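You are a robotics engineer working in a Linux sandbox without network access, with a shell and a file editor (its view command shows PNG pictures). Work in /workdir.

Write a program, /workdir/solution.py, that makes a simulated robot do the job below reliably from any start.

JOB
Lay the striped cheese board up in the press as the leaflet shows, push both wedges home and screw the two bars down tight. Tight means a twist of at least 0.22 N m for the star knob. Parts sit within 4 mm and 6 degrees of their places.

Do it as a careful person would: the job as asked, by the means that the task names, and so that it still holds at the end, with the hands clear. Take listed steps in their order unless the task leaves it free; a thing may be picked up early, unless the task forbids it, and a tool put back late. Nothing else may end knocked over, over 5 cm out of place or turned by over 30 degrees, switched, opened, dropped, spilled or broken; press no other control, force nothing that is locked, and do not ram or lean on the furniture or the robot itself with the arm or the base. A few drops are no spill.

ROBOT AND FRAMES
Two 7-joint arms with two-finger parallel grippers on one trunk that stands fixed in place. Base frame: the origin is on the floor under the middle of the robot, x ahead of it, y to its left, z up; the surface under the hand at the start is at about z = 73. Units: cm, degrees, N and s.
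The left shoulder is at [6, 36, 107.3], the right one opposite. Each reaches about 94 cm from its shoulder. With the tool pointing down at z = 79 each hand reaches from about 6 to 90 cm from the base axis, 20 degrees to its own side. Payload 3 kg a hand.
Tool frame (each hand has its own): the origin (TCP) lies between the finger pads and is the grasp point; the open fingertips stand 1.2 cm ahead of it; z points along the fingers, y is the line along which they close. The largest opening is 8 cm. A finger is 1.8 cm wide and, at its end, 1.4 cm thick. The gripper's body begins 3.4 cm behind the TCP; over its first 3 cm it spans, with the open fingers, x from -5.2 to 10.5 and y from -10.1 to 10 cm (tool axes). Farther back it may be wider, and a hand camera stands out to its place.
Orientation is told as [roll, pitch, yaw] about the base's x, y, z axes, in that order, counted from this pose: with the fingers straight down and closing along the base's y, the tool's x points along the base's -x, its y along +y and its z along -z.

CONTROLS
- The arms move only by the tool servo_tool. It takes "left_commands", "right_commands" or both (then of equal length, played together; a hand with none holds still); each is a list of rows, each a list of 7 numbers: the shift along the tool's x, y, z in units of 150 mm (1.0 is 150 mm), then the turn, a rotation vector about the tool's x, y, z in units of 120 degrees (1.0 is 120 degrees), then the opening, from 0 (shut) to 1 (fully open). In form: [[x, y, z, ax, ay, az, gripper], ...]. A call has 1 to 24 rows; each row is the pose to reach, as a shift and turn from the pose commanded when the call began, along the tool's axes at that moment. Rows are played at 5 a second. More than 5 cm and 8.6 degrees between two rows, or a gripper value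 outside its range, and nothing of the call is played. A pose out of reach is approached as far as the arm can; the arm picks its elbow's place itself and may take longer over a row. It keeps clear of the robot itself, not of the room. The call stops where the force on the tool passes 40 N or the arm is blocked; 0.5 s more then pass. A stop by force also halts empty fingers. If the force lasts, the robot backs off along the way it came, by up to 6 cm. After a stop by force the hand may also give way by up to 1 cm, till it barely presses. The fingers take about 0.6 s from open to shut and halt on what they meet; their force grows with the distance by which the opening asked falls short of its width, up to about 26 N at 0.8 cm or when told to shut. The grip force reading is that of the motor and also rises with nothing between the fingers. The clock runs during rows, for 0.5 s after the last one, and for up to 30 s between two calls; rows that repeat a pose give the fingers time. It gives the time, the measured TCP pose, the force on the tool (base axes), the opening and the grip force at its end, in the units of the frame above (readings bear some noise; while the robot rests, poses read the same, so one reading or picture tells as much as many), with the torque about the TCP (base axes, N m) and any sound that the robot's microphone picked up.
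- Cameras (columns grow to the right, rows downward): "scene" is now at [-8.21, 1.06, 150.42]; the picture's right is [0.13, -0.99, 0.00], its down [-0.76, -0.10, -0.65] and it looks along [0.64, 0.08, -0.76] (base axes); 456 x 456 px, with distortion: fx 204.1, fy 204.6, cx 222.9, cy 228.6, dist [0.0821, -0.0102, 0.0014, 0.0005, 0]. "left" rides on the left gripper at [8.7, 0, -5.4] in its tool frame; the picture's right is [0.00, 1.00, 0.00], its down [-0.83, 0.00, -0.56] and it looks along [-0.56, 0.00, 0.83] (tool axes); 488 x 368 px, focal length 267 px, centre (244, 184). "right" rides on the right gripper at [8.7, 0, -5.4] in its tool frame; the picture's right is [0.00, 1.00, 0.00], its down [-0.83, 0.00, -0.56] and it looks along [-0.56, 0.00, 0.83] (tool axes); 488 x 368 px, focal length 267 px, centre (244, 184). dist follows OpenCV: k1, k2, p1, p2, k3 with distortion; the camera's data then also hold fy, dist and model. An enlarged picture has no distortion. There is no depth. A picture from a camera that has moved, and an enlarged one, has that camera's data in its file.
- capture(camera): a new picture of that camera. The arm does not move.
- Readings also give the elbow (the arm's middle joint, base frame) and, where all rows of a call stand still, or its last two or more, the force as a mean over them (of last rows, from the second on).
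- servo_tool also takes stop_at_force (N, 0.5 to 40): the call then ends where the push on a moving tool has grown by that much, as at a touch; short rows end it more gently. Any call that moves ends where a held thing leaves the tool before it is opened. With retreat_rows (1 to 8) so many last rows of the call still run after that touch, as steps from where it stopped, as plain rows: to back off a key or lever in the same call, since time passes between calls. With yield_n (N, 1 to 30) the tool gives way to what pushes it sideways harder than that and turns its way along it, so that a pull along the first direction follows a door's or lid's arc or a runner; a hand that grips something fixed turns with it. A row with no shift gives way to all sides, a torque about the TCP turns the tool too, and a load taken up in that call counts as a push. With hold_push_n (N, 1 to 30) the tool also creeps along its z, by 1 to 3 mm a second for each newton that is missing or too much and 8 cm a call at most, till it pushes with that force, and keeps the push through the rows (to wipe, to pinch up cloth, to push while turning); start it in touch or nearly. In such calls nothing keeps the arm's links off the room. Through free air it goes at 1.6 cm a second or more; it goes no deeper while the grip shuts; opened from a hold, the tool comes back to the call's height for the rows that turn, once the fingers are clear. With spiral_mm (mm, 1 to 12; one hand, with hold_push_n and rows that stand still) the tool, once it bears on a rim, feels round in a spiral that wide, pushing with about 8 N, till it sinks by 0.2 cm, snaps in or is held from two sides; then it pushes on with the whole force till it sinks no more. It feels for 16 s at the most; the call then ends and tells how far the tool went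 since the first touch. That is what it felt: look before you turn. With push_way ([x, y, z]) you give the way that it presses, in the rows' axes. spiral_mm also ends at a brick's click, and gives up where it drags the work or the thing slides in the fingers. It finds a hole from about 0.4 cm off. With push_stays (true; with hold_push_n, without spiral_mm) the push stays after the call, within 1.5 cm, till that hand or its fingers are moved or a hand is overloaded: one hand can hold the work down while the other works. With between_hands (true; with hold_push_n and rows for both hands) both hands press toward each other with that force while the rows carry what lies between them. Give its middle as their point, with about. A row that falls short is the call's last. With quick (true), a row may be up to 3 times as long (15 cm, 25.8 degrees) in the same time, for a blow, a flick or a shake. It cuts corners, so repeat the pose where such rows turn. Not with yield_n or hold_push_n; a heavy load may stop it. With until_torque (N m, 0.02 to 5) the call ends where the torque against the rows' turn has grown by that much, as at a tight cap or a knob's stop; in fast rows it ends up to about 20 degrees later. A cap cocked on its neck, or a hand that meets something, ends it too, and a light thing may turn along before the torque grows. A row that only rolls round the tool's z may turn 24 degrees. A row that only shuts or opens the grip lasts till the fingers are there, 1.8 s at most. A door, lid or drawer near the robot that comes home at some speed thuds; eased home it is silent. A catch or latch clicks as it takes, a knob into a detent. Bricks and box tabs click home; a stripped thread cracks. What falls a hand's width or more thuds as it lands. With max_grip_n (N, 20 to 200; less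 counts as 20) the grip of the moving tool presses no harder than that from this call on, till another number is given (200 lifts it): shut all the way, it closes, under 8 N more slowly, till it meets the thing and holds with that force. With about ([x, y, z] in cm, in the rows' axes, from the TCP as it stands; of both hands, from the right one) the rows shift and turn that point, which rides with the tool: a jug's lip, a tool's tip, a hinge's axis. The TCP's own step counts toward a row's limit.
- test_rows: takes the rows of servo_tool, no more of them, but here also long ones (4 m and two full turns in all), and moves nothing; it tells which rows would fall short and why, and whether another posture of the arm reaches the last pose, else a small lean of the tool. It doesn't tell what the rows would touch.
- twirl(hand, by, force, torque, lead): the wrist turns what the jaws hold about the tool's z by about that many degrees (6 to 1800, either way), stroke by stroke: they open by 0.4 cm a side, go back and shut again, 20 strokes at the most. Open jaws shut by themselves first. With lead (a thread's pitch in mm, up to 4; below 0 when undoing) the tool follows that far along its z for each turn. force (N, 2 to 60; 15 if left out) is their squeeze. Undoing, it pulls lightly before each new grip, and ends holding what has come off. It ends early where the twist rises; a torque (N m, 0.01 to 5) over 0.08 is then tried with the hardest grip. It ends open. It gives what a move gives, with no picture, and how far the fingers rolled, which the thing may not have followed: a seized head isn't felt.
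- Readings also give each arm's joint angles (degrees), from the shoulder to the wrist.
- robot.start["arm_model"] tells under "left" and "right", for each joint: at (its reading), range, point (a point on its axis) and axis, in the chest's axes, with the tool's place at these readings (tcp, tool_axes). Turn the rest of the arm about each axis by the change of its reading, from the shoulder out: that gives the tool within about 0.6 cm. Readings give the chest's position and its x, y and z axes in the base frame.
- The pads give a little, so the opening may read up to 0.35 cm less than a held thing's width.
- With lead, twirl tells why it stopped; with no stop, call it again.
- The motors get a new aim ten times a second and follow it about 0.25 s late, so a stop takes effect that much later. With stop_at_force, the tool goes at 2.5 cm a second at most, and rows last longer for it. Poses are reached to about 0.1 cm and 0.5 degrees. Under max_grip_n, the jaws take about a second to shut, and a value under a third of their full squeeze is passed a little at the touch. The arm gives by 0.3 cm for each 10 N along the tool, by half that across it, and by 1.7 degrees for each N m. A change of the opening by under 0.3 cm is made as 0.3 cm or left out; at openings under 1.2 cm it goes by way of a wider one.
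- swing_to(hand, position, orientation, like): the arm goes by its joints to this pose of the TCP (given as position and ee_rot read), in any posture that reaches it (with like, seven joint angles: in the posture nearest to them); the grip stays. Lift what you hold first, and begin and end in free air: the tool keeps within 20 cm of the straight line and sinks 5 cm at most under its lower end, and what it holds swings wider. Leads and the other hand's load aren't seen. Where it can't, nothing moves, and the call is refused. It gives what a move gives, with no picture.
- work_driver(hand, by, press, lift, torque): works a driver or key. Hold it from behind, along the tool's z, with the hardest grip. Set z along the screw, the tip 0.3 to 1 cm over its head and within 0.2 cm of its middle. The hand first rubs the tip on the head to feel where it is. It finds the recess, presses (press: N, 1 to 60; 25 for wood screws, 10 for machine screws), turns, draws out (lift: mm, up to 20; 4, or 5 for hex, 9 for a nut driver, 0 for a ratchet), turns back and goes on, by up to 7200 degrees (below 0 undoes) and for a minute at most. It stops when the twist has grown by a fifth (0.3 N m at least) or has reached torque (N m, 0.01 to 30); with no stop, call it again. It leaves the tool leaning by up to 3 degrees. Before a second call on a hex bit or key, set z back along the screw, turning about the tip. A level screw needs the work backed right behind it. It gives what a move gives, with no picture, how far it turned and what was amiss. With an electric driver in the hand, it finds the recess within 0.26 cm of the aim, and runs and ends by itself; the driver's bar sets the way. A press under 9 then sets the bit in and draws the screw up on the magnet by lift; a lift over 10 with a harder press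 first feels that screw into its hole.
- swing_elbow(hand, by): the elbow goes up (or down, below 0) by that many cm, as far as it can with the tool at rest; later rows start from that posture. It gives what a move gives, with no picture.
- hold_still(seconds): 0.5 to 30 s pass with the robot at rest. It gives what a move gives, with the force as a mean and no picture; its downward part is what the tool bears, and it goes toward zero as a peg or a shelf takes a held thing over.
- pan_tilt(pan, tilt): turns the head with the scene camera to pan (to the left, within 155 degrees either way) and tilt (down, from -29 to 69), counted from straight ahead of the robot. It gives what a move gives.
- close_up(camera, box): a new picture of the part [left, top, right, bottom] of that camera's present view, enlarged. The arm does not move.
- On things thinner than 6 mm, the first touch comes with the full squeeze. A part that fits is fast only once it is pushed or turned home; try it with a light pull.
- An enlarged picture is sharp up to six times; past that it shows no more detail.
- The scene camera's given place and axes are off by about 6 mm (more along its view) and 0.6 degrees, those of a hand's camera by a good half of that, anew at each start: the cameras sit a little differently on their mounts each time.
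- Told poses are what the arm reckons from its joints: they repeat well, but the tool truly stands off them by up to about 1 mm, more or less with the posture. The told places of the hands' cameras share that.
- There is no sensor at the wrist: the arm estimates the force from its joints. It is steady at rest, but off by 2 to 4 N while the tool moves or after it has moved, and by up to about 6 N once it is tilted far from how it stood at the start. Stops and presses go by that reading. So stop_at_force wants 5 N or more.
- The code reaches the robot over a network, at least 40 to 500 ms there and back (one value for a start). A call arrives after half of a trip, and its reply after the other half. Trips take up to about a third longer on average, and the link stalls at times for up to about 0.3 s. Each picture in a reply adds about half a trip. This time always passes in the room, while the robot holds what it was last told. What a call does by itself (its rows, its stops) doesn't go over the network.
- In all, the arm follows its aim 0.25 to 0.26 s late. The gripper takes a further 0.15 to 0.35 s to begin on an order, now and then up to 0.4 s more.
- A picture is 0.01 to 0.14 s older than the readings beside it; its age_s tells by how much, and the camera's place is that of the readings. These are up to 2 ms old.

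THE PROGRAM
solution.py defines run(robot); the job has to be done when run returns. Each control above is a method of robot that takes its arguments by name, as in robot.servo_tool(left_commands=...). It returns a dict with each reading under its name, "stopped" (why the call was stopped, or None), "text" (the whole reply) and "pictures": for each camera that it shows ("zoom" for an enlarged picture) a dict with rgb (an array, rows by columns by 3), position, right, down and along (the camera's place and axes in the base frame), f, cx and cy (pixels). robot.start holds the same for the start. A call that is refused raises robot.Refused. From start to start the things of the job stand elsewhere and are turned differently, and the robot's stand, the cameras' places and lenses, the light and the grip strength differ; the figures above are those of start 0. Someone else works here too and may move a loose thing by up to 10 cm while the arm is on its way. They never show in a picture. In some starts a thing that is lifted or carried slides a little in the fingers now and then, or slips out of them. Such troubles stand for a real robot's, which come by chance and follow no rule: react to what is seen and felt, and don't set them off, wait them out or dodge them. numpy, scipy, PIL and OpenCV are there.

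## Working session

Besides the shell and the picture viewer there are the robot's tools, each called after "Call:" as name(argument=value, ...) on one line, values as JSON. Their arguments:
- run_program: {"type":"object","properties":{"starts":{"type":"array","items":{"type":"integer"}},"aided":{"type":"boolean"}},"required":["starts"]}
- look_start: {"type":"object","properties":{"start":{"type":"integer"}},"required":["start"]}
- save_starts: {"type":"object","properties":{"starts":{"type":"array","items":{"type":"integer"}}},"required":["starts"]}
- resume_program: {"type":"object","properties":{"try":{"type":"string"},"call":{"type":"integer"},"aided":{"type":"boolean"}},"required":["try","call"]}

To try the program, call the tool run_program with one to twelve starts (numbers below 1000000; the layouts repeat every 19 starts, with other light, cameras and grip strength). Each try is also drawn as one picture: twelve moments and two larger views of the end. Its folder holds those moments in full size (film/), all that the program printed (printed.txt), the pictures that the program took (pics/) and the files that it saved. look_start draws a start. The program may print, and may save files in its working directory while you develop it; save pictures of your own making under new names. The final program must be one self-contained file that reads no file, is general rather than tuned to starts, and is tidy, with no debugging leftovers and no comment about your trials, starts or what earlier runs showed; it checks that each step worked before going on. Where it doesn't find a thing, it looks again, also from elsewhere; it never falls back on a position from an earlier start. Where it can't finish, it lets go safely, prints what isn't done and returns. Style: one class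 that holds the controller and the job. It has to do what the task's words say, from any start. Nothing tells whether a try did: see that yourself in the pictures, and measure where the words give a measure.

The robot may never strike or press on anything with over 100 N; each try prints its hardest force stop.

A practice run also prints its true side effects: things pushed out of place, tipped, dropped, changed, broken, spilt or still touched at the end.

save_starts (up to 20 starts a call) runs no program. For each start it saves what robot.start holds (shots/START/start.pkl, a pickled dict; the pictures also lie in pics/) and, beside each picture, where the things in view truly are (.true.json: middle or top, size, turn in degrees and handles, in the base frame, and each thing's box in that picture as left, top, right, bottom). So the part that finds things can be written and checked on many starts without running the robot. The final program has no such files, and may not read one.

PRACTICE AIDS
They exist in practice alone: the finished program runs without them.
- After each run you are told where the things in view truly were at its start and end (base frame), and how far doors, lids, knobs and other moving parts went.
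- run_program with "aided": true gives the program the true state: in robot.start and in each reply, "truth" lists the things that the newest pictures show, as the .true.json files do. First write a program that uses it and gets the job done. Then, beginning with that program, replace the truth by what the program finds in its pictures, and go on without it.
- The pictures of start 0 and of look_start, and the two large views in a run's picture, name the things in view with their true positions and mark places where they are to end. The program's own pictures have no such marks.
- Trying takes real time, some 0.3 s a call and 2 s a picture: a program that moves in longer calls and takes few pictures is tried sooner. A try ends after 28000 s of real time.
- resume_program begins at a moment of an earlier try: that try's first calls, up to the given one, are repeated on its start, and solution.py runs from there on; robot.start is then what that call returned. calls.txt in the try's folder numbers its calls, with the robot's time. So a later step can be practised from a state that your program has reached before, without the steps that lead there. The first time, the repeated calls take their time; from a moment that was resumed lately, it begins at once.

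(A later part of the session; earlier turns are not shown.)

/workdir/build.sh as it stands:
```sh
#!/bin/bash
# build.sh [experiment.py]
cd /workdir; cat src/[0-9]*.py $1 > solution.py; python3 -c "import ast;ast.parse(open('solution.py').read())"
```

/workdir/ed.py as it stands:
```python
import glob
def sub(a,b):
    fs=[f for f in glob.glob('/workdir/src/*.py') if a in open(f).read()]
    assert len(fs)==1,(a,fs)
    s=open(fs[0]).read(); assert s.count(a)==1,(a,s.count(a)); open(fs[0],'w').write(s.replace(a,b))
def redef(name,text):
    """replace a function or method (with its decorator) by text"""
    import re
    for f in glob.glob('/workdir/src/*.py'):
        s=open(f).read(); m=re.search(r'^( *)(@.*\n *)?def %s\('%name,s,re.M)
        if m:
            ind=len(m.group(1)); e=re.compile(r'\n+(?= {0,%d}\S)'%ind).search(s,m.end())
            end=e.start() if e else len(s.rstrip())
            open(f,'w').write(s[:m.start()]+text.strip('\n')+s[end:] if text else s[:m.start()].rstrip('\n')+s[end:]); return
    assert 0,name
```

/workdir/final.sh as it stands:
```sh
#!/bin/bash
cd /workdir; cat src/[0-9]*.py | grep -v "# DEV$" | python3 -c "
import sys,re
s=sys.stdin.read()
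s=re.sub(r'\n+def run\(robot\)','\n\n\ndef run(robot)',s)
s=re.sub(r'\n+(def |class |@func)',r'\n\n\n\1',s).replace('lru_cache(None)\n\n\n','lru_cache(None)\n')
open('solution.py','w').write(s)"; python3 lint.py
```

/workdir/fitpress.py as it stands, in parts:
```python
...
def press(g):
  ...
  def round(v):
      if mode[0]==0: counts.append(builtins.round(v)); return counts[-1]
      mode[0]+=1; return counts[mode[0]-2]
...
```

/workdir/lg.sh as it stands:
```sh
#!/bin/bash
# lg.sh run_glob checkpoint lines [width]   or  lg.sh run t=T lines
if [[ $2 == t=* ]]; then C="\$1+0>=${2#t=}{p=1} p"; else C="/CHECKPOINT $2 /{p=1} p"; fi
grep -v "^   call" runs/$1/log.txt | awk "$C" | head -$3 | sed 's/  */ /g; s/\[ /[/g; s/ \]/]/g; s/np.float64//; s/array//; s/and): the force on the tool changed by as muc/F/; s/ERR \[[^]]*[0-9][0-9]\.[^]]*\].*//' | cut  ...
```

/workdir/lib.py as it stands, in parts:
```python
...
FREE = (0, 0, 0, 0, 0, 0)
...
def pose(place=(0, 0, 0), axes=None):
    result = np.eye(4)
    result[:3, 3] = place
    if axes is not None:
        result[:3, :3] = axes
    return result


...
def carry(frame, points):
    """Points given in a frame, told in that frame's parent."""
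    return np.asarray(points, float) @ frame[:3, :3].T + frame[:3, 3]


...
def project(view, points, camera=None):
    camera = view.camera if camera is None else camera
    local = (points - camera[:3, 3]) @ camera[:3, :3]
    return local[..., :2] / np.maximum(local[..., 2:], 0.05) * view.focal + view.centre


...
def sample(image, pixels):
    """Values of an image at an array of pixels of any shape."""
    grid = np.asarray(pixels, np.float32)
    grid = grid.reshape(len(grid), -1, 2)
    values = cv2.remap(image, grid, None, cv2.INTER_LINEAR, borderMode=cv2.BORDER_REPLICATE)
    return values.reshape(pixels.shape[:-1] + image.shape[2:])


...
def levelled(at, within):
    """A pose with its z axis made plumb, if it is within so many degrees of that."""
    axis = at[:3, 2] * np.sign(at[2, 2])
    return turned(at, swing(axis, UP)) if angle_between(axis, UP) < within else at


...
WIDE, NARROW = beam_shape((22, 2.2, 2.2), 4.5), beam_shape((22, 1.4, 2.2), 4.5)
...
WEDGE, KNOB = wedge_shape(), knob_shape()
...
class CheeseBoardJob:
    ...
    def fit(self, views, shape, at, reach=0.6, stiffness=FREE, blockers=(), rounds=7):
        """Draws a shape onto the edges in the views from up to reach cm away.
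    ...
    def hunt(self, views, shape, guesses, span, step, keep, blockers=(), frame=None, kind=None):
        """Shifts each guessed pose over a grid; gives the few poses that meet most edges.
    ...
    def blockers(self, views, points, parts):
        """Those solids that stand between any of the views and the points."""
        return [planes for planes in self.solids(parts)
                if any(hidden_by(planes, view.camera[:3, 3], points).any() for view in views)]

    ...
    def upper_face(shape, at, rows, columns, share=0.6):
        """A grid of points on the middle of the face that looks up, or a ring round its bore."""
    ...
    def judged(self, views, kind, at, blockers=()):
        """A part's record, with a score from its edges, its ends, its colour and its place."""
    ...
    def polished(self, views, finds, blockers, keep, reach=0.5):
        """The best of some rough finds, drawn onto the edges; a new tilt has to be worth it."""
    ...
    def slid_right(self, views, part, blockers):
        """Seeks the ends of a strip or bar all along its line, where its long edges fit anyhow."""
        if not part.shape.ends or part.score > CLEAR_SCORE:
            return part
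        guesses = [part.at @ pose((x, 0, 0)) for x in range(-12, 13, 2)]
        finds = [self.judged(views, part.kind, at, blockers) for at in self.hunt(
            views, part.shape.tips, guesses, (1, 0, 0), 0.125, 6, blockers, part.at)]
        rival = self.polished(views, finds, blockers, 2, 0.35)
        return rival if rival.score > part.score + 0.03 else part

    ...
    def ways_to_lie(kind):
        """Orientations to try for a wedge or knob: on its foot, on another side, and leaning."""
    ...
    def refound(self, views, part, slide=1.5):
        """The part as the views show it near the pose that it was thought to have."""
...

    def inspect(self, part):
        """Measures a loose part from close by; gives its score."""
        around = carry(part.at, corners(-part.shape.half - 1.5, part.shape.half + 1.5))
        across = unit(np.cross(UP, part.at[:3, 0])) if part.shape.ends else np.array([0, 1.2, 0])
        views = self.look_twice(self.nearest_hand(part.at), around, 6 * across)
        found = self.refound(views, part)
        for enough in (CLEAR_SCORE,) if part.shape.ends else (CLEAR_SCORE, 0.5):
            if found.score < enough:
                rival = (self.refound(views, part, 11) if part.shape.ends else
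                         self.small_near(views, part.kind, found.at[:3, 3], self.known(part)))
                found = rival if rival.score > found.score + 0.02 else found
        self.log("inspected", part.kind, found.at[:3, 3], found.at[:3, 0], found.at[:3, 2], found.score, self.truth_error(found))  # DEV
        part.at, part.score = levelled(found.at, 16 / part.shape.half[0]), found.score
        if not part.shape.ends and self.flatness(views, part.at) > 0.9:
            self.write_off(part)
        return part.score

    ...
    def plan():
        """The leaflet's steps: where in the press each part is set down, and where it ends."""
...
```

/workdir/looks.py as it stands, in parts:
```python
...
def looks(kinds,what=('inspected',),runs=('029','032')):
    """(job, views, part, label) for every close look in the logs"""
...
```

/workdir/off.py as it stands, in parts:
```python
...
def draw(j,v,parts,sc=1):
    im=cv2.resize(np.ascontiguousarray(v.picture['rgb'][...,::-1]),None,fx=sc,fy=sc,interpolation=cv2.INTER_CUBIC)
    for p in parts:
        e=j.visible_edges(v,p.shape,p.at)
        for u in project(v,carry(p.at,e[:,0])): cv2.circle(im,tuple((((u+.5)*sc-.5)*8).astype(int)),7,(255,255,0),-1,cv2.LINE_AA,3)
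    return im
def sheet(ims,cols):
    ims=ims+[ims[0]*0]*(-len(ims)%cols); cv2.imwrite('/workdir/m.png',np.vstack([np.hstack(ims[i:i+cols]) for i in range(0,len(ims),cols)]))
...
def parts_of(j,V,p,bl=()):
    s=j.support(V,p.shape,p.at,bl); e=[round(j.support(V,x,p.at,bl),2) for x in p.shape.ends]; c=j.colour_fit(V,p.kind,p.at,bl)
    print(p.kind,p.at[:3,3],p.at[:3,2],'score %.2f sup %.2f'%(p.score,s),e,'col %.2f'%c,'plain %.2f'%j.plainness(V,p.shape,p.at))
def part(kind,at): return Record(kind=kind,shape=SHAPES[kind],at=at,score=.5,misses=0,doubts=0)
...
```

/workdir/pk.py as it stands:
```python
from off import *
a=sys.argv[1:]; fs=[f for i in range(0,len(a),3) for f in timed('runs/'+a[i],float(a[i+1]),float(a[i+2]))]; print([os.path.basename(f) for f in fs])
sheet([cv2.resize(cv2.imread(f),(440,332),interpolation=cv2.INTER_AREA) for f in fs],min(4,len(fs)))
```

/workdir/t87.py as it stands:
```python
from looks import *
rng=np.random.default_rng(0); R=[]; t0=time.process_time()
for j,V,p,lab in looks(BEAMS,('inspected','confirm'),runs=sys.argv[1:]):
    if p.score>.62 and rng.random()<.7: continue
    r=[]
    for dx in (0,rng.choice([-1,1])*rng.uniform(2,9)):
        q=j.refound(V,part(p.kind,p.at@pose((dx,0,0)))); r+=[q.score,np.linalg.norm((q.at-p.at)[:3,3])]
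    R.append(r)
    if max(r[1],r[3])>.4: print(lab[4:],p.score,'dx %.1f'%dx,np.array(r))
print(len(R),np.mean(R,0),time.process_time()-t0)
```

View /workdir/m.png

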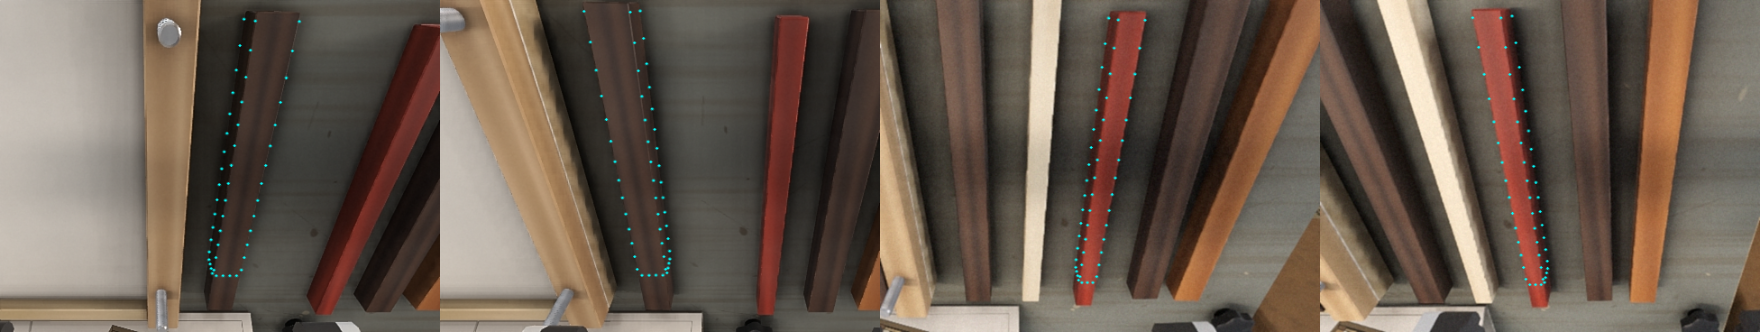

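```bash
cd /workdir && cat > p.py <<'E'
from ed import *
sub("(1, 0, 0), 0.125, 6, blockers, part.at)]\n        rival = self.polished(views, finds, blockers, 2, 0.35)","(1, 0, 0), 0.125, 4, blockers, part.at)]\n        rival = self.polished(views, finds, blockers, len(finds))")
sub('''    def inspect(self, part):
        """Measures a loose part from close by; gives its score."""
''','''    def inspect(self, part, again=True):
        """Measures a loose part from close by, twice if it has moved; gives its score."""
''')
sub('''        part.at, part.score = levelled(found.at, 16 / part.shape.half[0]), found.score
''','''        moved = np.linalg.norm((found.at - part.at)[:3, 3]) > 1.5
        part.at, part.score = levelled(found.at, 16 / part.shape.half[0]), found.score
        if again and moved and part.score > 0.3:
            return self.inspect(part, False)
''')
E
python3 p.py; python3 t87.py 029 > a.txt & python3 t87.py 032; wait; cat a.txt
```

```text
start107 188 inspected brown 0.53 dx 3.8 [0.53 0.   0.34 4.17]
start107 397 inspected cream 0.33 dx 4.6 [0.79 4.07 0.79 4.07]
start107 450 confirm cream 0.41 dx 5.9 [0.79 3.97 0.79 3.97]
start109 247 inspected cream 0.16 dx 8.5 [0.24 2.58 0.24 2.59]
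114 [0.67 0.15 0.66 0.19] 33.272916736
start13 438 confirm cream 0.71 dx 7.1 [0.73 0.03 0.25 5.29]
start13 1191 inspected bar 0.47 dx -6.2 [0.48 0.02 0.17 6.07]
start31 1034 confirm bar 0.62 dx -6.1 [0.62 0.07 0.53 2.2 ]
start38 656 inspected red 0.15 dx 8.1 [ 0.3   1.77  0.72 15.44]
start40 628 inspected cream 0.08 dx 4.2 [0.08 0.01 0.12 1.92]
start52 188 inspected brown 0.37 dx 4.8 [0.4  1.66 0.4  0.71]
start52 793 confirm cream 0.41 dx 2.3 [0.41 0.19 0.43 7.51]
107 [0.65 0.08 0.64 0.41] 31.400441028000003
```

```bash
cd /workdir && cat > p.py <<'E'
from ed import *
sub("return rival if rival.score > part.score + 0.03 else part","return rival if rival.score > part.score + 0.1 else part")
E
python3 p.py; ./final.sh | tail -8; cat x.py; ./build.sh x.py
```

```text
ARGS 2009 patience
ARGS 2096 patience
ARGS 2120 patience
unused ['__init__']
long []
TIME_CAP=3800
```

Call:
run_program(starts=[115,126,114,116,118,119,123,125], aided=true)

```text
start 115: the program ran to its end; ended at 2178 s after 1009 calls; force stops 0; side effects: none; picture: runs/033_start115/film.png
truly, at the start (base frame, cm): brown hardwood strip middle [68.5, 23.8, 75.3], turned -91.0 degrees; cream hardwood strip middle [68.8, -20.6, 75.3], turned -89.0 degrees; red hardwood strip middle [69.1, 33.0, 75.3], turned -90.0 degrees; cream hardwood strip middle [68.5, 28.4, 75.3], turned -91.0 degrees; orange hardwood strip middle [68.8, -11.4, 75.3], turned -89.0 degrees; brown hardwood strip middle [69.1, -25.2, 75.3], turned -90.0 degrees; orange hardwood strip middle [68.5, 42.2, 75.3], turned -91.0 degrees; cream hardwood strip middle [68.8, -16.0, 75.3], turned -89.0 degrees; red hardwood strip middle [69.1, -29.8, 75.3], turned -90.0 degrees; cream hardwood strip middle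 [44.8, 39.2, 74.9], turned 140.0 degrees; brown hardwood strip middle [68.8, 37.6, 75.3], turned -89.0 degrees; oak wedge middle [94.4, -26.0, 76.5], turned 87.0 degrees; oak wedge middle [84.7, -30.9, 76.5], turned -138.0 degrees; clamping bar middle [46.4, 13.9, 75.1], turned 72.0 degrees; clamping bar middle [53.1, -34.9, 75.4], turned 173.0 degrees; star knob middle [91.6, 31.3, 75.3], turned 99.0 degrees
truly, at the end (base frame, cm): brown hardwood strip middle [66.1, -1.0, 78.0], turned -90.0 degrees; cream hardwood strip middle [66.1, 3.6, 78.0], turned -90.0 degrees; red hardwood strip middle [66.1, 13.0, 78.0], turned -90.0 degrees; cream hardwood strip middle [66.2, 14.4, 78.0], turned -90.0 degrees; orange hardwood strip middle [66.2, 5.4, 78.0], turned -90.0 degrees; brown hardwood strip middle [66.2, 7.6, 78.0], turned -90.0 degrees; orange hardwood strip middle [66.2, 9.8, 78.0], turned 90.0 degrees; cream hardwood strip middle [66.2, 11.6, 78.0], turned -90.0 degrees; red hardwood strip middle [66.2, 2.2, 78.0], turned -90.0 degrees; cream hardwood strip middle [66.1, 0.8, 78.0], turned -90.0 degrees; brown hardwood strip middle [66.1, 16.2, 78.0], turned -90.0 degrees; oak wedge middle [62.8, -3.7, 79.2], turned -90.0 degrees; oak wedge middle [69.4, -3.7, 79.2], turned -90.0 degrees; clamping bar middle [58.0, 6.2, 80.3], turned 90.0 degrees; clamping bar middle [74.2, 6.1, 80.3], turned -90.0 degrees; star knob middle [58.0, 18.3, 82.6], turned 140.0 degrees
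Trying again: the wedge is not where it was

start 126: the program ran to its end; ended at 2521 s after 1201 calls; force stops 0; side effects: none; picture: runs/033_start126/film.png
truly, at the start (base frame, cm): brown hardwood strip middle [68.5, 23.8, 75.3], turned -91.0 degrees; cream hardwood strip middle [68.8, -20.6, 75.3], turned -89.0 degrees; red hardwood strip middle [69.1, 33.0, 75.3], turned -90.0 degrees; cream hardwood strip middle [50.1, 39.4, 75.3], turned 152.0 degrees; orange hardwood strip middle [68.8, -11.4, 75.3], turned -89.0 degrees; brown hardwood strip middle [55.3, -27.3, 75.3], turned -180.0 degrees; orange hardwood strip middle [68.5, 42.2, 75.3], turned -91.0 degrees; cream hardwood strip middle [68.8, -16.0, 75.3], turned -89.0 degrees; red hardwood strip middle [69.1, -29.8, 75.3], turned -90.0 degrees; cream hardwood strip middle [68.5, 46.8, 75.3], turned -91.0 degrees; brown hardwood strip middle [68.8, 37.6, 75.3], turned -89.0 degrees; oak wedge middle [85.1, -29.2, 76.5], turned -117.0 degrees; oak wedge middle [93.4, -27.2, 76.5], turned 136.0 degrees; clamping bar middle [43.1, 13.6, 75.0], turned -126.0 degrees; clamping bar middle [43.3, -18.8, 74.2], turned 100.0 degrees; star knob middle [91.8, 46.2, 75.3], turned 158.0 degrees
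truly, at the end (base frame, cm): brown hardwood strip middle [66.1, -0.9, 78.0], turned -90.0 degrees; cream hardwood strip middle [66.2, 3.7, 78.0], turned -90.0 degrees; red hardwood strip middle [66.2, 13.1, 78.0], turned 90.0 degrees; cream hardwood strip middle [66.2, 0.9, 78.0], turned 90.0 degrees; orange hardwood strip middle [66.2, 5.5, 78.0], turned -90.0 degrees; brown hardwood strip middle [66.2, 16.3, 78.0], turned 90.0 degrees; orange hardwood strip middle [66.2, 9.9, 78.0], turned -90.0 degrees; cream hardwood strip middle [66.2, 11.7, 78.0], turned -90.0 degrees; red hardwood strip middle [66.1, 2.3, 78.0], turned -90.0 degrees; cream hardwood strip middle [66.2, 14.5, 78.0], turned -90.0 degrees; brown hardwood strip middle [66.1, 7.7, 78.0], turned -90.0 degrees; oak wedge middle [69.5, -3.6, 79.2], turned -90.0 degrees; oak wedge middle [62.9, -3.6, 79.2], turned -90.0 degrees; clamping bar middle [74.4, 6.2, 80.3], turned 90.0 degrees; clamping bar middle [57.9, 6.2, 80.3], turned 90.0 degrees; star knob middle [58.1, 18.4, 82.6], turned 159.0 degrees
Trying again: the brown is not where it was
Trying again: stopped in row 6 (right hand): the held thing left the tool; the commanded pose is now the measured one
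Trying again: stopped in row 4 (right hand): the held thing left the tool; the commanded pose is now the measured one
Trying again: stopped in row 4 (right hand): the held thing left the tool; the commanded pose is now the measured one
Trying again: the wedge is not where it was
Trying again: the knob is stuck
Trying again: stopped in row 20 (right hand): the held thing left the tool; the commanded pose is now the measured one

start 114: the program ran to its end; ended at 2564 s after 1225 calls; force stops 0; side effects: none; picture: runs/033_start114/film.png
truly, at the start (base frame, cm): brown hardwood strip middle [68.5, 23.8, 75.3], turned -91.0 degrees; cream hardwood strip middle [68.8, -20.6, 75.3], turned -89.0 degrees; red hardwood strip middle [69.1, 33.0, 75.3], turned -90.0 degrees; cream hardwood strip middle [45.5, 40.1, 74.7], turned -164.0 degrees; orange hardwood strip middle [68.8, -11.4, 75.3], turned -89.0 degrees; brown hardwood strip middle [69.1, -25.2, 75.3], turned -90.0 degrees; orange hardwood strip middle [68.5, 42.2, 75.3], turned -91.0 degrees; cream hardwood strip middle [43.4, -17.0, 74.1], turned -179.0 degrees; red hardwood strip middle [69.1, -29.8, 75.3], turned -90.0 degrees; cream hardwood strip middle [68.5, 46.8, 75.3], turned -91.0 degrees; brown hardwood strip middle [68.8, 37.6, 75.3], turned -89.0 degrees; oak wedge middle [87.6, -32.1, 76.5], turned -4.0 degrees; oak wedge middle [84.3, -39.8, 76.2], turned 40.0 degrees; clamping bar middle [53.0, 36.2, 75.4], turned -90.0 degrees; clamping bar middle [49.2, -23.3, 75.4], turned -93.0 degrees; star knob middle [87.6, 50.2, 75.3], turned -138.0 degrees
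truly, at the end (base frame, cm): brown hardwood strip middle [66.0, -0.9, 78.0], turned -90.0 degrees; cream hardwood strip middle [66.1, 11.7, 78.0], turned -90.0 degrees; red hardwood strip middle [66.2, 13.1, 78.0], turned -90.0 degrees; cream hardwood strip middle [66.1, 0.9, 78.0], turned 90.0 degrees; orange hardwood strip middle [66.1, 5.5, 78.0], turned -90.0 degrees; brown hardwood strip middle [66.0, 7.7, 78.0], turned -90.0 degrees; orange hardwood strip middle [66.1, 9.9, 78.0], turned -90.0 degrees; cream hardwood strip middle [66.1, 3.7, 78.0], turned -90.0 degrees; red hardwood strip middle [66.0, 2.3, 78.0], turned -90.0 degrees; cream hardwood strip middle [66.2, 14.5, 78.0], turned -90.0 degrees; brown hardwood strip middle [66.1, 16.3, 78.0], turned -90.0 degrees; oak wedge middle [62.7, -3.6, 79.2], turned -91.0 degrees; oak wedge middle [69.3, -3.6, 79.2], turned -90.0 degrees; clamping bar middle [74.2, 6.2, 80.3], turned -90.0 degrees; clamping bar middle [57.8, 6.3, 80.3], turned -91.0 degrees; star knob middle [58.0, 18.5, 82.6], turned -154.0 degrees
Trying again: the cream slipped out
Trying again: the cream is not where it was
Trying again: stopped in row 6 (right hand): the held thing left the tool; the commanded pose is now the measured one
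Trying again: the knob slipped out

start 116: the program ran to its end; ended at 2353 s after 1121 calls; force stops 0; side effects: none; picture: runs/033_start116/film.png
truly, at the start (base frame, cm): brown hardwood strip middle [68.5, 13.8, 75.3], turned -91.0 degrees; cream hardwood strip middle [68.8, -30.6, 75.3], turned -89.0 degrees; red hardwood strip middle [44.8, 23.0, 74.8], turned -154.0 degrees; cream hardwood strip middle [68.5, 18.4, 75.3], turned -91.0 degrees; orange hardwood strip middle [46.2, -5.7, 74.9], turned -20.0 degrees; brown hardwood strip middle [69.1, -35.2, 75.3], turned -90.0 degrees; orange hardwood strip middle [68.5, 32.2, 75.3], turned -91.0 degrees; cream hardwood strip middle [68.8, -26.0, 75.3], turned -89.0 degrees; red hardwood strip middle [69.1, -39.8, 75.3], turned -90.0 degrees; cream hardwood strip middle [68.5, 36.8, 75.3], turned -91.0 degrees; brown hardwood strip middle [67.5, 24.7, 75.3], turned 77.0 degrees; oak wedge middle [78.7, -53.0, 74.2], turned -96.0 degrees; oak wedge middle [87.1, -42.7, 76.5], turned 108.0 degrees; clamping bar middle [53.0, 26.2, 75.4], turned -90.0 degrees; clamping bar middle [53.0, -33.8, 75.4], turned -90.0 degrees; star knob middle [83.0, 39.2, 75.3], turned 72.0 degrees
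truly, at the end (base frame, cm): brown hardwood strip middle [66.3, -10.9, 78.0], turned -90.0 degrees; cream hardwood strip middle [66.2, -6.3, 78.0], turned -90.0 degrees; red hardwood strip middle [66.2, 3.1, 78.0], turned 90.0 degrees; cream hardwood strip middle [66.1, 4.5, 78.0], turned -90.0 degrees; orange hardwood strip middle [66.2, -4.5, 78.0], turned 90.0 degrees; brown hardwood strip middle [66.1, -2.3, 78.0], turned -90.0 degrees; orange hardwood strip middle [66.1, -0.1, 78.0], turned -90.0 degrees; cream hardwood strip middle [66.1, 1.7, 78.0], turned 90.0 degrees; red hardwood strip middle [66.2, -7.7, 78.0], turned -90.0 degrees; cream hardwood strip middle [66.3, -9.1, 78.0], turned 90.0 degrees; brown hardwood strip middle [66.2, 6.3, 78.0], turned 90.0 degrees; oak wedge middle [62.9, -13.5, 79.2], turned -90.0 degrees; oak wedge middle [69.5, -13.5, 79.2], turned -90.0 degrees; clamping bar middle [74.3, -3.8, 80.3], turned -90.0 degrees; clamping bar middle [57.9, -3.7, 80.3], turned -90.0 degrees; star knob middle [74.4, 8.5, 82.6], turned 30.0 degrees
Trying again: stopped in row 10 (right hand): the held thing left the tool; the commanded pose is now the measured one
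Trying again: the cream is not where it was
Trying again: the cream slipped out
Trying again: the bar slipped out
Trying again: the bar is not where it was

start 118: the program ran to its end; ended at 2373 s after 1139 calls; force stops 1, the hardest at 42 N; side effects: none; picture: runs/033_start118/film.png
truly, at the start (base frame, cm): brown hardwood strip middle [68.5, 13.8, 75.3], turned -91.0 degrees; cream hardwood strip middle [68.8, -30.6, 75.3], turned -89.0 degrees; red hardwood strip middle [69.1, 23.0, 75.3], turned -90.0 degrees; cream hardwood strip middle [68.5, 18.4, 75.3], turned -91.0 degrees; orange hardwood strip middle [45.7, -23.9, 74.1], turned 4.0 degrees; brown hardwood strip middle [69.1, -35.2, 75.3], turned -90.0 degrees; orange hardwood strip middle [68.5, 32.2, 75.3], turned -91.0 degrees; cream hardwood strip middle [68.8, -26.0, 75.3], turned -89.0 degrees; red hardwood strip middle [78.0, -41.4, 75.3], turned 95.0 degrees; cream hardwood strip middle [68.5, 36.8, 75.3], turned -91.0 degrees; brown hardwood strip middle [68.8, 27.6, 75.3], turned -89.0 degrees; oak wedge middle [81.9, -48.4, 76.5], turned -124.0 degrees; oak wedge middle [92.6, -29.8, 76.5], turned 34.0 degrees; clamping bar middle [51.7, 24.9, 75.4], turned -102.0 degrees; clamping bar middle [53.0, -33.8, 75.4], turned -90.0 degrees; star knob middle [90.6, 29.9, 75.3], turned -96.0 degrees
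truly, at the end (base frame, cm): brown hardwood strip middle [65.5, -11.3, 78.0], turned -92.0 degrees; cream hardwood strip middle [65.6, -6.7, 78.0], turned -92.0 degrees; red hardwood strip middle [65.9, 2.7, 78.0], turned -92.0 degrees; cream hardwood strip middle [65.9, 4.1, 78.0], turned -92.0 degrees; orange hardwood strip middle [65.6, -4.9, 78.0], turned -92.0 degrees; brown hardwood strip middle [65.6, -2.7, 78.0], turned -92.0 degrees; orange hardwood strip middle [65.7, -0.5, 78.0], turned -92.0 degrees; cream hardwood strip middle [65.8, 1.3, 78.0], turned -92.0 degrees; red hardwood strip middle [65.4, -8.1, 78.0], turned 88.0 degrees; cream hardwood strip middle [65.6, -9.5, 78.0], turned -92.0 degrees; brown hardwood strip middle [66.0, 5.9, 78.0], turned -92.0 degrees; oak wedge middle [68.6, -14.1, 79.2], turned -92.0 degrees; oak wedge middle [62.0, -13.8, 79.2], turned -92.0 degrees; clamping bar middle [57.4, -3.9, 80.3], turned 88.0 degrees; clamping bar middle [73.8, -4.6, 80.3], turned -92.0 degrees; star knob middle [57.9, 8.3, 82.6], turned 146.0 degrees
Trying again: the fingers find no room round the red
Trying again: the fingers find no room round the red

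start 119: the program ran to its end; ended at 2887 s after 1203 calls; force stops 0; side effects: none; picture: runs/033_start119/film.png
truly, at the start (base frame, cm): brown hardwood strip middle [68.5, 23.8, 75.3], turned -91.0 degrees; cream hardwood strip middle [68.8, -20.6, 75.3], turned -89.0 degrees; red hardwood strip middle [69.1, 33.0, 75.3], turned -90.0 degrees; cream hardwood strip middle [43.1, 36.6, 74.1], turned 169.0 degrees; orange hardwood strip middle [68.8, -11.4, 75.3], turned -89.0 degrees; brown hardwood strip middle [69.1, -25.2, 75.3], turned -90.0 degrees; orange hardwood strip middle [68.5, 42.2, 75.3], turned -91.0 degrees; cream hardwood strip middle [68.8, -16.0, 75.3], turned -89.0 degrees; red hardwood strip middle [69.1, -29.8, 75.3], turned -90.0 degrees; cream hardwood strip middle [72.0, 50.8, 75.3], turned -89.0 degrees; brown hardwood strip middle [68.8, 37.6, 75.3], turned -89.0 degrees; oak wedge middle [93.8, -26.0, 76.5], turned 54.0 degrees; oak wedge middle [85.5, -37.0, 76.5], turned -138.0 degrees; clamping bar middle [53.0, 36.2, 75.4], turned -90.0 degrees; clamping bar middle [53.0, -23.8, 75.4], turned -90.0 degrees; star knob middle [94.4, 32.9, 75.3], turned -26.0 degrees
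truly, at the end (base frame, cm): brown hardwood strip middle [66.2, -0.9, 78.0], turned -90.0 degrees; cream hardwood strip middle [66.2, 3.7, 78.0], turned -90.0 degrees; red hardwood strip middle [66.3, 13.1, 78.0], turned 90.0 degrees; cream hardwood strip middle [66.3, 0.9, 78.0], turned 90.0 degrees; orange hardwood strip middle [66.1, 5.5, 78.0], turned -90.0 degrees; brown hardwood strip middle [66.2, 7.7, 78.0], turned -90.0 degrees; orange hardwood strip middle [66.2, 9.9, 78.0], turned 90.0 degrees; cream hardwood strip middle [66.2, 11.7, 78.0], turned 90.0 degrees; red hardwood strip middle [66.2, 2.3, 78.0], turned -90.0 degrees; cream hardwood strip middle [66.2, 14.5, 78.0], turned 90.0 degrees; brown hardwood strip middle [66.3, 16.3, 78.0], turned 90.0 degrees; oak wedge middle [62.9, -3.6, 79.2], turned -90.0 degrees; oak wedge middle [69.5, -3.6, 79.2], turned -91.0 degrees; clamping bar middle [57.9, 6.2, 80.3], turned -90.0 degrees; clamping bar middle [74.4, 6.2, 80.3], turned -90.0 degrees; star knob middle [58.0, -5.9, 82.6], turned 59.0 degrees
Trying again: stopped in row 4 (right hand): the held thing left the tool; the commanded pose is now the measured one
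Trying again: stopped in row 15 (right hand): the held thing left the tool; the commanded pose is now the measured one
Trying again: the knob slipped out
Trying again: the knob is not where it was
Trying again: the knob is not where it was

start 123: the program ran to its end; ended at 2303 s after 1019 calls; force stops 0; side effects: none; picture: runs/033_start123/film.png
truly, at the start (base frame, cm): brown hardwood strip middle [68.5, 23.8, 75.3], turned -91.0 degrees; cream hardwood strip middle [68.8, -20.6, 75.3], turned -89.0 degrees; red hardwood strip middle [69.1, 33.0, 75.3], turned -90.0 degrees; cream hardwood strip middle [68.5, 28.4, 75.3], turned -91.0 degrees; orange hardwood strip middle [68.8, -11.4, 75.3], turned -89.0 degrees; brown hardwood strip middle [69.1, -25.2, 75.3], turned -90.0 degrees; orange hardwood strip middle [68.5, 42.2, 75.3], turned -91.0 degrees; cream hardwood strip middle [68.8, -16.0, 75.3], turned -89.0 degrees; red hardwood strip middle [63.1, -31.2, 75.3], turned -79.0 degrees; cream hardwood strip middle [46.2, 36.0, 74.1], turned 6.0 degrees; brown hardwood strip middle [68.8, 37.6, 75.3], turned -89.0 degrees; oak wedge middle [83.7, -23.4, 76.5], turned -78.0 degrees; oak wedge middle [85.1, -31.2, 76.5], turned 168.0 degrees; clamping bar middle [53.0, 36.2, 75.4], turned -90.0 degrees; clamping bar middle [43.2, -15.8, 74.7], turned 107.0 degrees; star knob middle [83.3, 49.3, 75.3], turned -45.0 degrees
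truly, at the end (base frame, cm): brown hardwood strip middle [66.0, -1.0, 78.0], turned -90.0 degrees; cream hardwood strip middle [66.0, 3.6, 78.0], turned -90.0 degrees; red hardwood strip middle [66.0, 2.2, 78.0], turned -90.0 degrees; cream hardwood strip middle [66.0, 14.4, 78.0], turned -90.0 degrees; orange hardwood strip middle [65.9, 5.4, 78.0], turned -90.0 degrees; brown hardwood strip middle [65.9, 7.6, 78.0], turned -90.0 degrees; orange hardwood strip middle [65.9, 9.8, 78.0], turned -90.0 degrees; cream hardwood strip middle [66.0, 11.6, 78.0], turned -90.0 degrees; red hardwood strip middle [65.8, 13.0, 78.0], turned -90.0 degrees; cream hardwood strip middle [66.1, 0.8, 78.0], turned 90.0 degrees; brown hardwood strip middle [65.9, 16.2, 78.0], turned -90.0 degrees; oak wedge middle [62.7, -3.6, 79.2], turned -90.0 degrees; oak wedge middle [69.3, -3.6, 79.2], turned -89.0 degrees; clamping bar middle [74.1, 6.1, 80.3], turned -90.0 degrees; clamping bar middle [57.7, 6.0, 80.3], turned 90.0 degrees; star knob middle [74.1, 18.4, 82.6], turned 148.0 degrees
Trying again: the red is not where it was
Trying again: the knob is not where it was

start 125: the program ran to its end; ended at 2908 s after 1538 calls; force stops 0; side effects: none; picture: runs/033_start125/film.png
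truly, at the start (base frame, cm): brown hardwood strip middle [68.5, 23.8, 75.3], turned -91.0 degrees; cream hardwood strip middle [68.8, -20.6, 75.3], turned -89.0 degrees; red hardwood strip middle [69.1, 33.0, 75.3], turned -90.0 degrees; cream hardwood strip middle [68.5, 28.4, 75.3], turned -91.0 degrees; orange hardwood strip middle [68.8, -11.4, 75.3], turned -89.0 degrees; brown hardwood strip middle [69.1, -25.2, 75.3], turned -90.0 degrees; orange hardwood strip middle [68.5, 42.2, 75.3], turned -91.0 degrees; cream hardwood strip middle [68.8, -16.0, 75.3], turned -89.0 degrees; red hardwood strip middle [68.8, -31.4, 75.3], turned -105.0 degrees; cream hardwood strip middle [68.5, 46.8, 75.3], turned -91.0 degrees; brown hardwood strip middle [68.8, 37.6, 75.3], turned -89.0 degrees; oak wedge middle [87.4, -36.1, 76.5], turned 44.0 degrees; oak wedge middle [85.2, -23.0, 76.5], turned -3.0 degrees; clamping bar middle [46.9, 35.6, 75.2], turned 113.0 degrees; clamping bar middle [46.2, -16.4, 75.0], turned -102.0 degrees; star knob middle [91.9, 41.5, 75.3], turned 99.0 degrees
truly, at the end (base frame, cm): brown hardwood strip middle [66.2, -0.8, 78.0], turned -90.0 degrees; cream hardwood strip middle [66.1, 3.8, 78.0], turned -90.0 degrees; red hardwood strip middle [66.1, 13.2, 78.0], turned -90.0 degrees; cream hardwood strip middle [66.2, 14.6, 78.0], turned -90.0 degrees; orange hardwood strip middle [66.2, 5.6, 78.0], turned -90.0 degrees; brown hardwood strip middle [66.2, 7.8, 78.0], turned -90.0 degrees; orange hardwood strip middle [66.3, 10.0, 78.0], turned -90.0 degrees; cream hardwood strip middle [66.1, 11.8, 78.0], turned -90.0 degrees; red hardwood strip middle [66.2, 2.4, 78.0], turned -90.0 degrees; cream hardwood strip middle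 [66.3, 1.0, 78.0], turned -90.0 degrees; brown hardwood strip middle [66.1, 16.4, 78.0], turned -90.0 degrees; oak wedge middle [63.0, -3.5, 79.2], turned -90.0 degrees; oak wedge middle [69.6, -3.5, 79.2], turned -89.0 degrees; clamping bar middle [58.1, 6.1, 80.3], turned 91.0 degrees; clamping bar middle [74.5, 6.4, 80.3], turned -90.0 degrees; star knob middle [74.5, -5.9, 82.7], turned -9.0 degrees
Stopped: no knob is to be found. Not done: knob, tightening.
```

```bash
cd /workdir; ./lg.sh 033_start125 18 40 130 | grep -v "joints\|straighten"; echo; grep "knob" runs/033_start125/log.txt | head -14 | sed 's/  */ /g; s/ERR.*//' | cut -c1-120; echo; grep -n -B3 -A3 "passe\|40 N\|limit" runs/033_start118/log.txt | sed 's/  */ /g; s/ERR.*//' | cut -c1-200 | head -20
```

```text
1759 CHECKPOINT 18 call 859
1759 STEP knob [-8.22 -12.27 5.75]
1768 inspected knob [93.27 33.65 75.58] [-0.49 -0.87 0.09] [-0.65 0.43 0.62] 0.55 
1768 drag knob [-0.71 0.71 0.] 1.15 8.0 ((-108.00000000000001), ([-5.04, -14.13, 0.]))
1790 dragged [-3.83 3.84 -0.59] -0.2 [-0.9 1.9 -0.1] None
1792 searching knob left
1819 inspected knob [90.39 35.89 75.39] [0.77 0.64 0.] [0. -0. -1.] 0.72 
1827 inspected knob [90.36 35.9 75.4] [0.77 0.64 0.] [0. -0. -1.] 0.72 
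1836 last look left [0. 0.04 -0.] 0.57 cost 46.34 rot [7.6, -33.4, -53.0] grip [0.2 -0. 0.57]
1842 closed 3.47 3.56 [-0.01 0.02 0.12]
1844 load 3.47 [0.39] [-0.05 0.01 0.] [0. 0.21 -0.] 
1844 put aside [38. -2. 74.91] [-0. 1. -0.05] ((-90.00000000000003), ([51.41, 0. , -0.]))
1852 load 3.47 [0.4] [0.01 0. 0.01] [0. -0.34 -0.01] 
1872 inspected knob [37.72 -2.91 75.19] [1. 0.07 0.] [0. 0. -1.] 0.23 
1872 searching knob right
1902 inspected knob [37.83 -2.89 75.02] [0.97 0.25 0.] [0. 0. -1.] 0.24 
1902 searching knob right
1978 inspected knob [37.8 -3.17 74.59] [-0.97 -0.12 -0.22] [-0.23 0.77 0.6] 0.25 
1978 searching knob left
2060 inspected knob [37.76 -3.4 74.08] [-1. 0.05 0.] [0.04 0.78 0.63] 0.29 
2060 searching knob right
2140 inspected knob [37.75 -2.95 75.11] [1. 0.09 0.] [0. 0. -1.] 0.23 
2140 searching knob left
2221 inspected knob [37.64 -2.73 75.05] [-0.97 -0.14 -0.18] [0.23 -0.49 -0.84] 0.24 
2221 searching knob right
2299 inspected knob [37.79 -2.98 75.05] [0.99 0.12 0.] [0. -0. -1.] 0.26 
2312 inspected knob [80.1 23.14 75.91] [-0.21 0.94 0.27] [0.83 0.03 0.56] 0.14 
2312 decoy knob [80.1 23.14 75.91]
2312 searching knob left
2394 inspected knob [37.79 -3. 75.04] [1. 0.07 0.] [0. -0. -1.] 0.23 

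136 found knob [91.93 41.59 75.18] 9 0 0.75
136 found knob [86.76 35.08 75.29] 8 0 0.72
172 inspected knob [ 72.28 -39.56 75.27] [0.86 0.45 0.23] [ 0.01 -0.47 0.88] 0.6 
184 inspected knob [94.13 32.99 75.35] [1. 0.07 0. ] [-0. 0. 1.] 0.69 
1035 STEP knob [ 8.22 12.27 5.75]
1047 inspected knob [86.77 35.11 75.3 ] [0.99 0.13 0. ] [-0. 0. 1.] 0.74 
1078 inspected knob [62.01 27.95 75.37] [ 1. -0. -0.] [0. 0.01 1. ] 0.72 
1225 confirm knob [ 0.04 -0.06 -0.06] [ 0.47 -1.99 16.86] 0.71 
1225 STEP knob [ 8.22 -12.27 5.75]
1238 inspected knob [91.85 41.61 75.33] [0.99 0.15 0. ] [-0. 0. 1.] 0.74 
1282 inspected knob [38.03 -1.71 74.29] [ 0.01 1. -0.01] [0. 0.01 1. ] 0.79 
1457 confirm knob [-0.08 0.02 0.08] [ -0. 0. -39.16] 0.64 
1457 STEP knob [-8.22 12.27 5.75]
1473 inspected knob [94.13 33.01 75.34] [1. 0.07 0. ] [-0. 0. 1.] 0.71 

253-769 inspected red [65.59 -9.21 77.45] [-0.99 0.11 0. ] [0.11 0.99 0.01] 0.67 
254-769 drag red [-0.87 -0.5 0. ] 0.21 0 (np.float64(-7.105427357601002e-15), array([ 0., -0., 0.]))
255- call 515 {'stopped in row 18 (right hand)': "the force on the tool changed by as much as was asked; the commanded pose now lies on the row's line, as far a"} stopped in row 18 (right hand): the f
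256: call 516 {'stops so far': '1, the hardest at 42 N', 'stopped in row 21 (right hand)': 'the force on the tool passed its limit at 42 N (the readings are from after the stop); the commanded pose is
257:781 dragged [-2.71 -1.59 0.13] 0.1 [ 0.3 -1.1 -0.3] stopped in row 21 (right hand): the force on the tool passed its limit at 42 N (the readings are from after the stop); the commanded pose is now
258- call 517 {'stops so far': '1, the hardest at 42 N'} None
259-783 joints [-13. -30. -10.] [-2. 36. 26.]
260-783 searching red right
```

```bash
cd /workdir && python3 pk.py 033_start125 1843 1873 033_start125 1890 1903 033_start118 755 770; ./lg.sh 033_start118 8 32 150 | grep -v "joints\|straighten"
```

```text
['963_left.png', '966_left.png', '974_zoom.png', '976_zoom.png', '988_right.png', '990_right.png', '992_zoom.png', '994_zoom.png', '560_zoom.png', '562_zoom.png']
558 CHECKPOINT 8 call 395
558 STEP red [0. -3.9 1.1]
564 inspected red [77.99 -41.37 75.18] [-1. -0.09 0.] [0. -0. 1.] 0.73 ERR [-0.01 0.03 -0.12] yaw 95.0 tilt 0
571 last look right [-0.02 0.02 -0.] 0.53 cost 1.36 rot [0.1, -0.3, -175.2] grip [-4.5 0. 0.62]
577 closed 1.41 1.4 [-0.06 0.08 -0.07]
579 load 1.41 [0.72] [-0.03 0.02 0.02] [0. 0.14 0.06] ERR [-0.08 0.05 -0.06] yaw 95.0 tilt 0
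587 load 1.41 [0.71] [-0.02 -0.01 0.02] [0. -0.25 -0.08] ERR [0.05 0.07 -0.07] yaw -90.0 tilt 0
587 aim right [0.02 0.04 -0.] 0.02 0.66 True
594 down -0.13 [0.05 0.08] [1.2 -0.6 -1.2] hand): the force on the tool changed by as mu
594 load 1.41 [0.7] [0.01 -0.01 0.] [-0. 0.35 -0.04] ERR [0.04 0.04 -0.13] yaw -90.0 tilt 0
607 pushed right [0.1 0.01 -0.04] [1.8 -5.3 -0.6] False
615 press right [66.28 -3.76 76.89] 0.01 0.75
615 confirm red [0.04 0.31 0.12] [95.64 -0.3 0.62] 0.68 ERR [-0.02 0.04 -0.01] yaw -90.0 tilt 0
619 inspected red [66.25 -7.35 78.11] [1. 0. 0.] [0. -0.99 0.12] 0.72 ERR [-0.05 0.35 0.11] yaw -90.0 tilt 0
619 drag red [-0. -1. 0.] 0.63 0 ((203.99999999999994), ([3.61, -27.77, 0.]))
641 dragged [-0.02 -2.63 -2.08] 0.1 [-3.1 -7.8 6.5] None
642 searching red right
664 found red [65.92 -8.26 77.9] -179 98 0.61
670 inspected red [66.03 -8.24 77.44] [-1. -0.01 -0.02] [-0.01 1. 0.05] 0.68 ERR [-0.17 0.06 -0.16] yaw -29.0 tilt 90
670 drag red [-0.71 -0.71 0.] 0.36 8.0 ((72.00000000000001), ([0., -0., 0.]))
684 dragged [-1.7 -1.76 0.05] 0.05 [-1.6 -3.6 8.1] None
686 searching red right
701 found red [65.35 -9.21 77.72] 174 83 0.61
```

View /workdir/m.png

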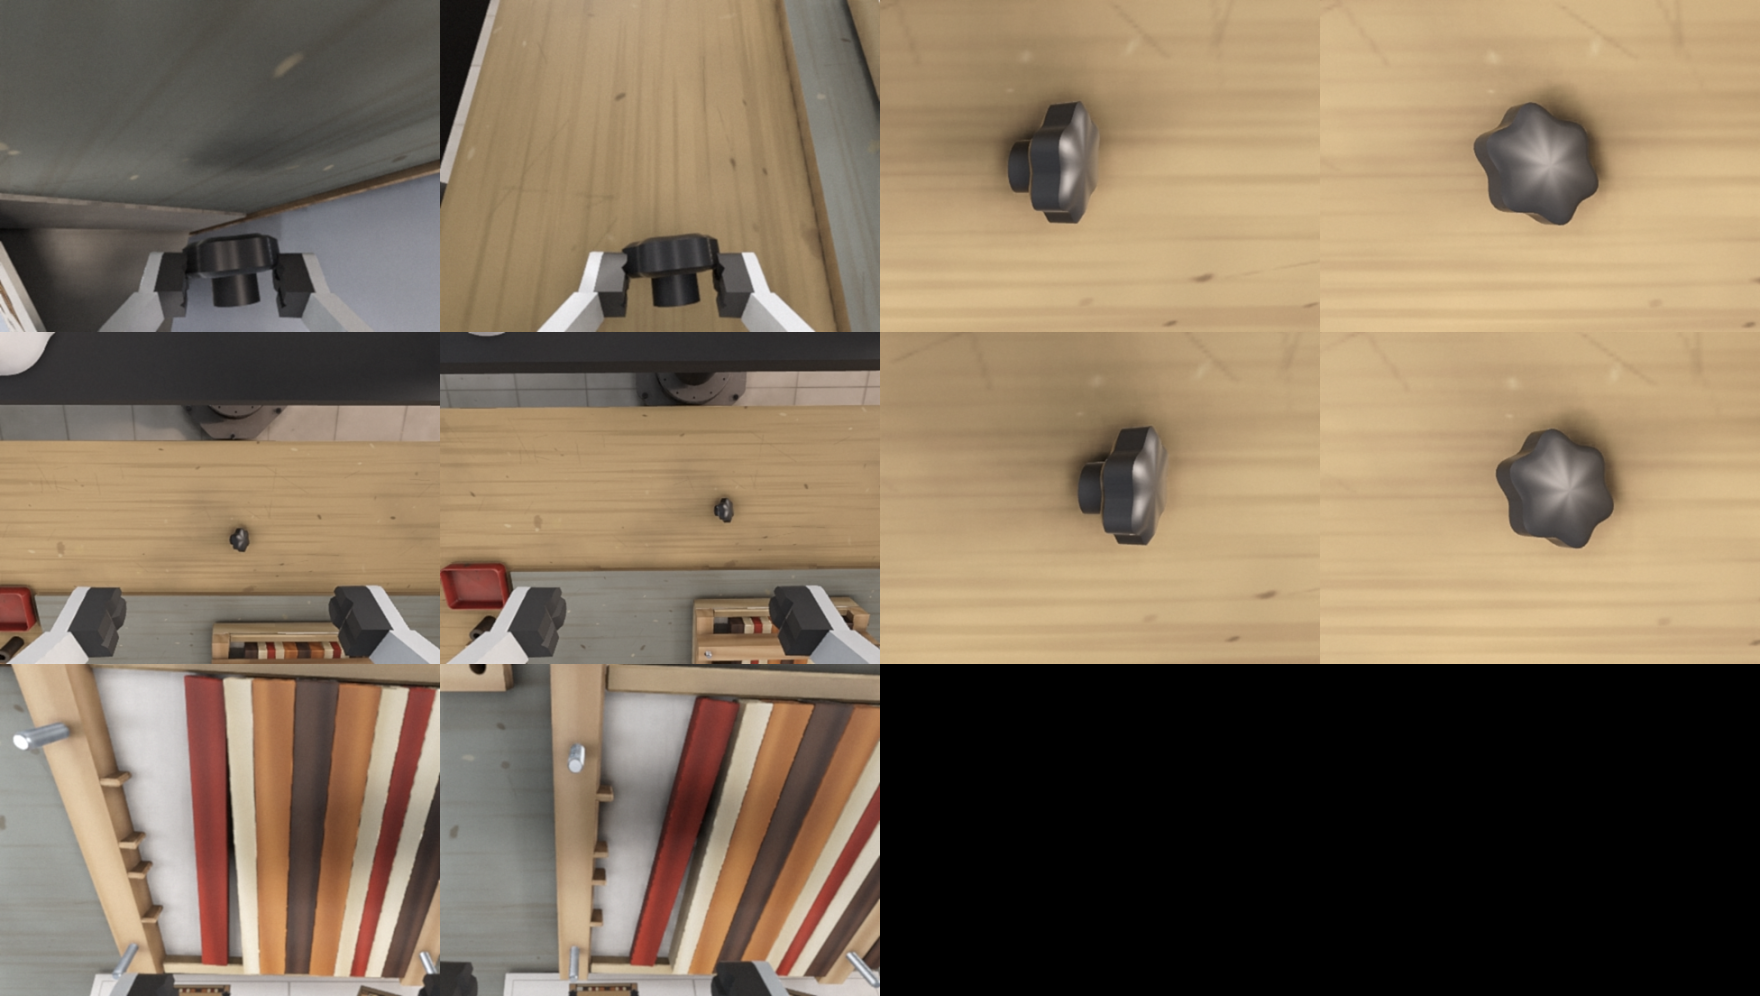

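```bash
cd /workdir && cat > t89.py <<'E'
from looks import *
ims=[]
for j,V,p,lab in looks(('knob',),runs=['033_start125']):
    if lab.split()[1] in('1872','1902','2060'):
        G=j.hunt(V,KNOB,[pose((37.8,-3.1,74.5),a) for a in j.ways_to_lie('knob')[2]],(.9,.9,.45),.15,2)
        for g in G:
            q=j.judged(V,'knob',j.fit(V,KNOB,g,.4)); parts_of(j,V,q)
        print([sample(v.lab,project(v,j.upper_face(KNOB,q.at,3,3,.5))).round()[[0,4,8]].tolist() for v in V])
for j,V,p,lab in looks(('red',),('confirm','inspected'),runs=['033_start118']):
    if lab.split()[1] in('615','619'):
        at=j.press@j.plan()[8].seat; bl=j.blockers(V,carry(at,NARROW.skin),j.seated)
        q=j.refound(V,part('red',at)); parts_of(j,V,q,bl); r=j.judged(V,'red',j.fit(V,NARROW,at,.35,FREE,bl),bl); parts_of(j,V,r,bl); parts_of(j,V,j.judged(V,'red',at,bl),bl)
        if not ims: ims=[cv2.resize(draw(j,v,[x]),(440,332)) for x in (q,r) for v in V]
sheet(ims,4)
E
python3 t89.py | sed 's/np.float64//g'
```

```text
knob [37.78 -3.17 74.56] [-0.23  0.77  0.6 ] score 0.17 sup 0.81 [] col 0.44 plain 0.32
knob [37.99 -2.97 74.26] [-0.12  0.76  0.64] score 0.12 sup 0.44 [] col 0.45 plain 0.41
[[[38.0, 2.0, 6.0], [63.0, 1.0, 3.0], [29.0, 1.0, -0.0]], [[31.0, 1.0, 3.0], [66.0, 1.0, 3.0], [51.0, 1.0, 2.0]]]
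knob [37.78 -3.18 74.61] [-0.23  0.77  0.6 ] score 0.20 sup 0.82 [] col 0.46 plain 0.37
knob [38.08 -3.05 74.24] [-0.61  0.29  0.73] score 0.15 sup 0.46 [] col 0.44 plain 0.49
[[[55.0, 3.0, 13.0], [52.0, 1.0, 3.0], [26.0, 0.0, -2.0]], [[40.0, 1.0, 4.0], [74.0, 1.0, 3.0], [29.0, 1.0, 1.0]]]
knob [37.78 -3.15 74.62] [-0.23  0.76  0.61] score 0.17 sup 0.80 [] col 0.44 plain 0.32
knob [37.78 -3.15 74.62] [-0.23  0.76  0.61] score 0.17 sup 0.79 [] col 0.44 plain 0.32
[[[53.0, 1.0, 4.0], [41.0, 1.0, 2.0], [24.0, 1.0, 1.0]], [[33.0, 1.0, 3.0], [66.0, 1.0, 4.0], [42.0, 1.0, 2.0]]]
red [66.32 -7.35 78.1 ] [ 0.  -1.  -0.1] score 0.69 sup 0.80 [(0.56), (0.55)] col 0.97 plain 0.64
red [66.26 -7.66 77.83] [-0.   -0.04  1.  ] score 0.67 sup 0.75 [(0.58), (0.58)] col 0.97 plain 1.00
red [66.28 -7.66 77.99] [0. 0. 1.] score 0.50 sup 0.63 [(0.46), (0.33)] col 0.97 plain 1.00
red [66.26 -7.66 77.82] [-0.   -0.02  1.  ] score 0.78 sup 0.88 [(0.72), (0.68)] col 0.95 plain 1.00
red [66.26 -7.66 77.82] [-0.   -0.02  1.  ] score 0.78 sup 0.88 [(0.72), (0.68)] col 0.95 plain 1.00
red [66.28 -7.66 77.99] [0. 0. 1.] score 0.58 sup 0.72 [(0.66), (0.41)] col 0.95 plain 1.00
```

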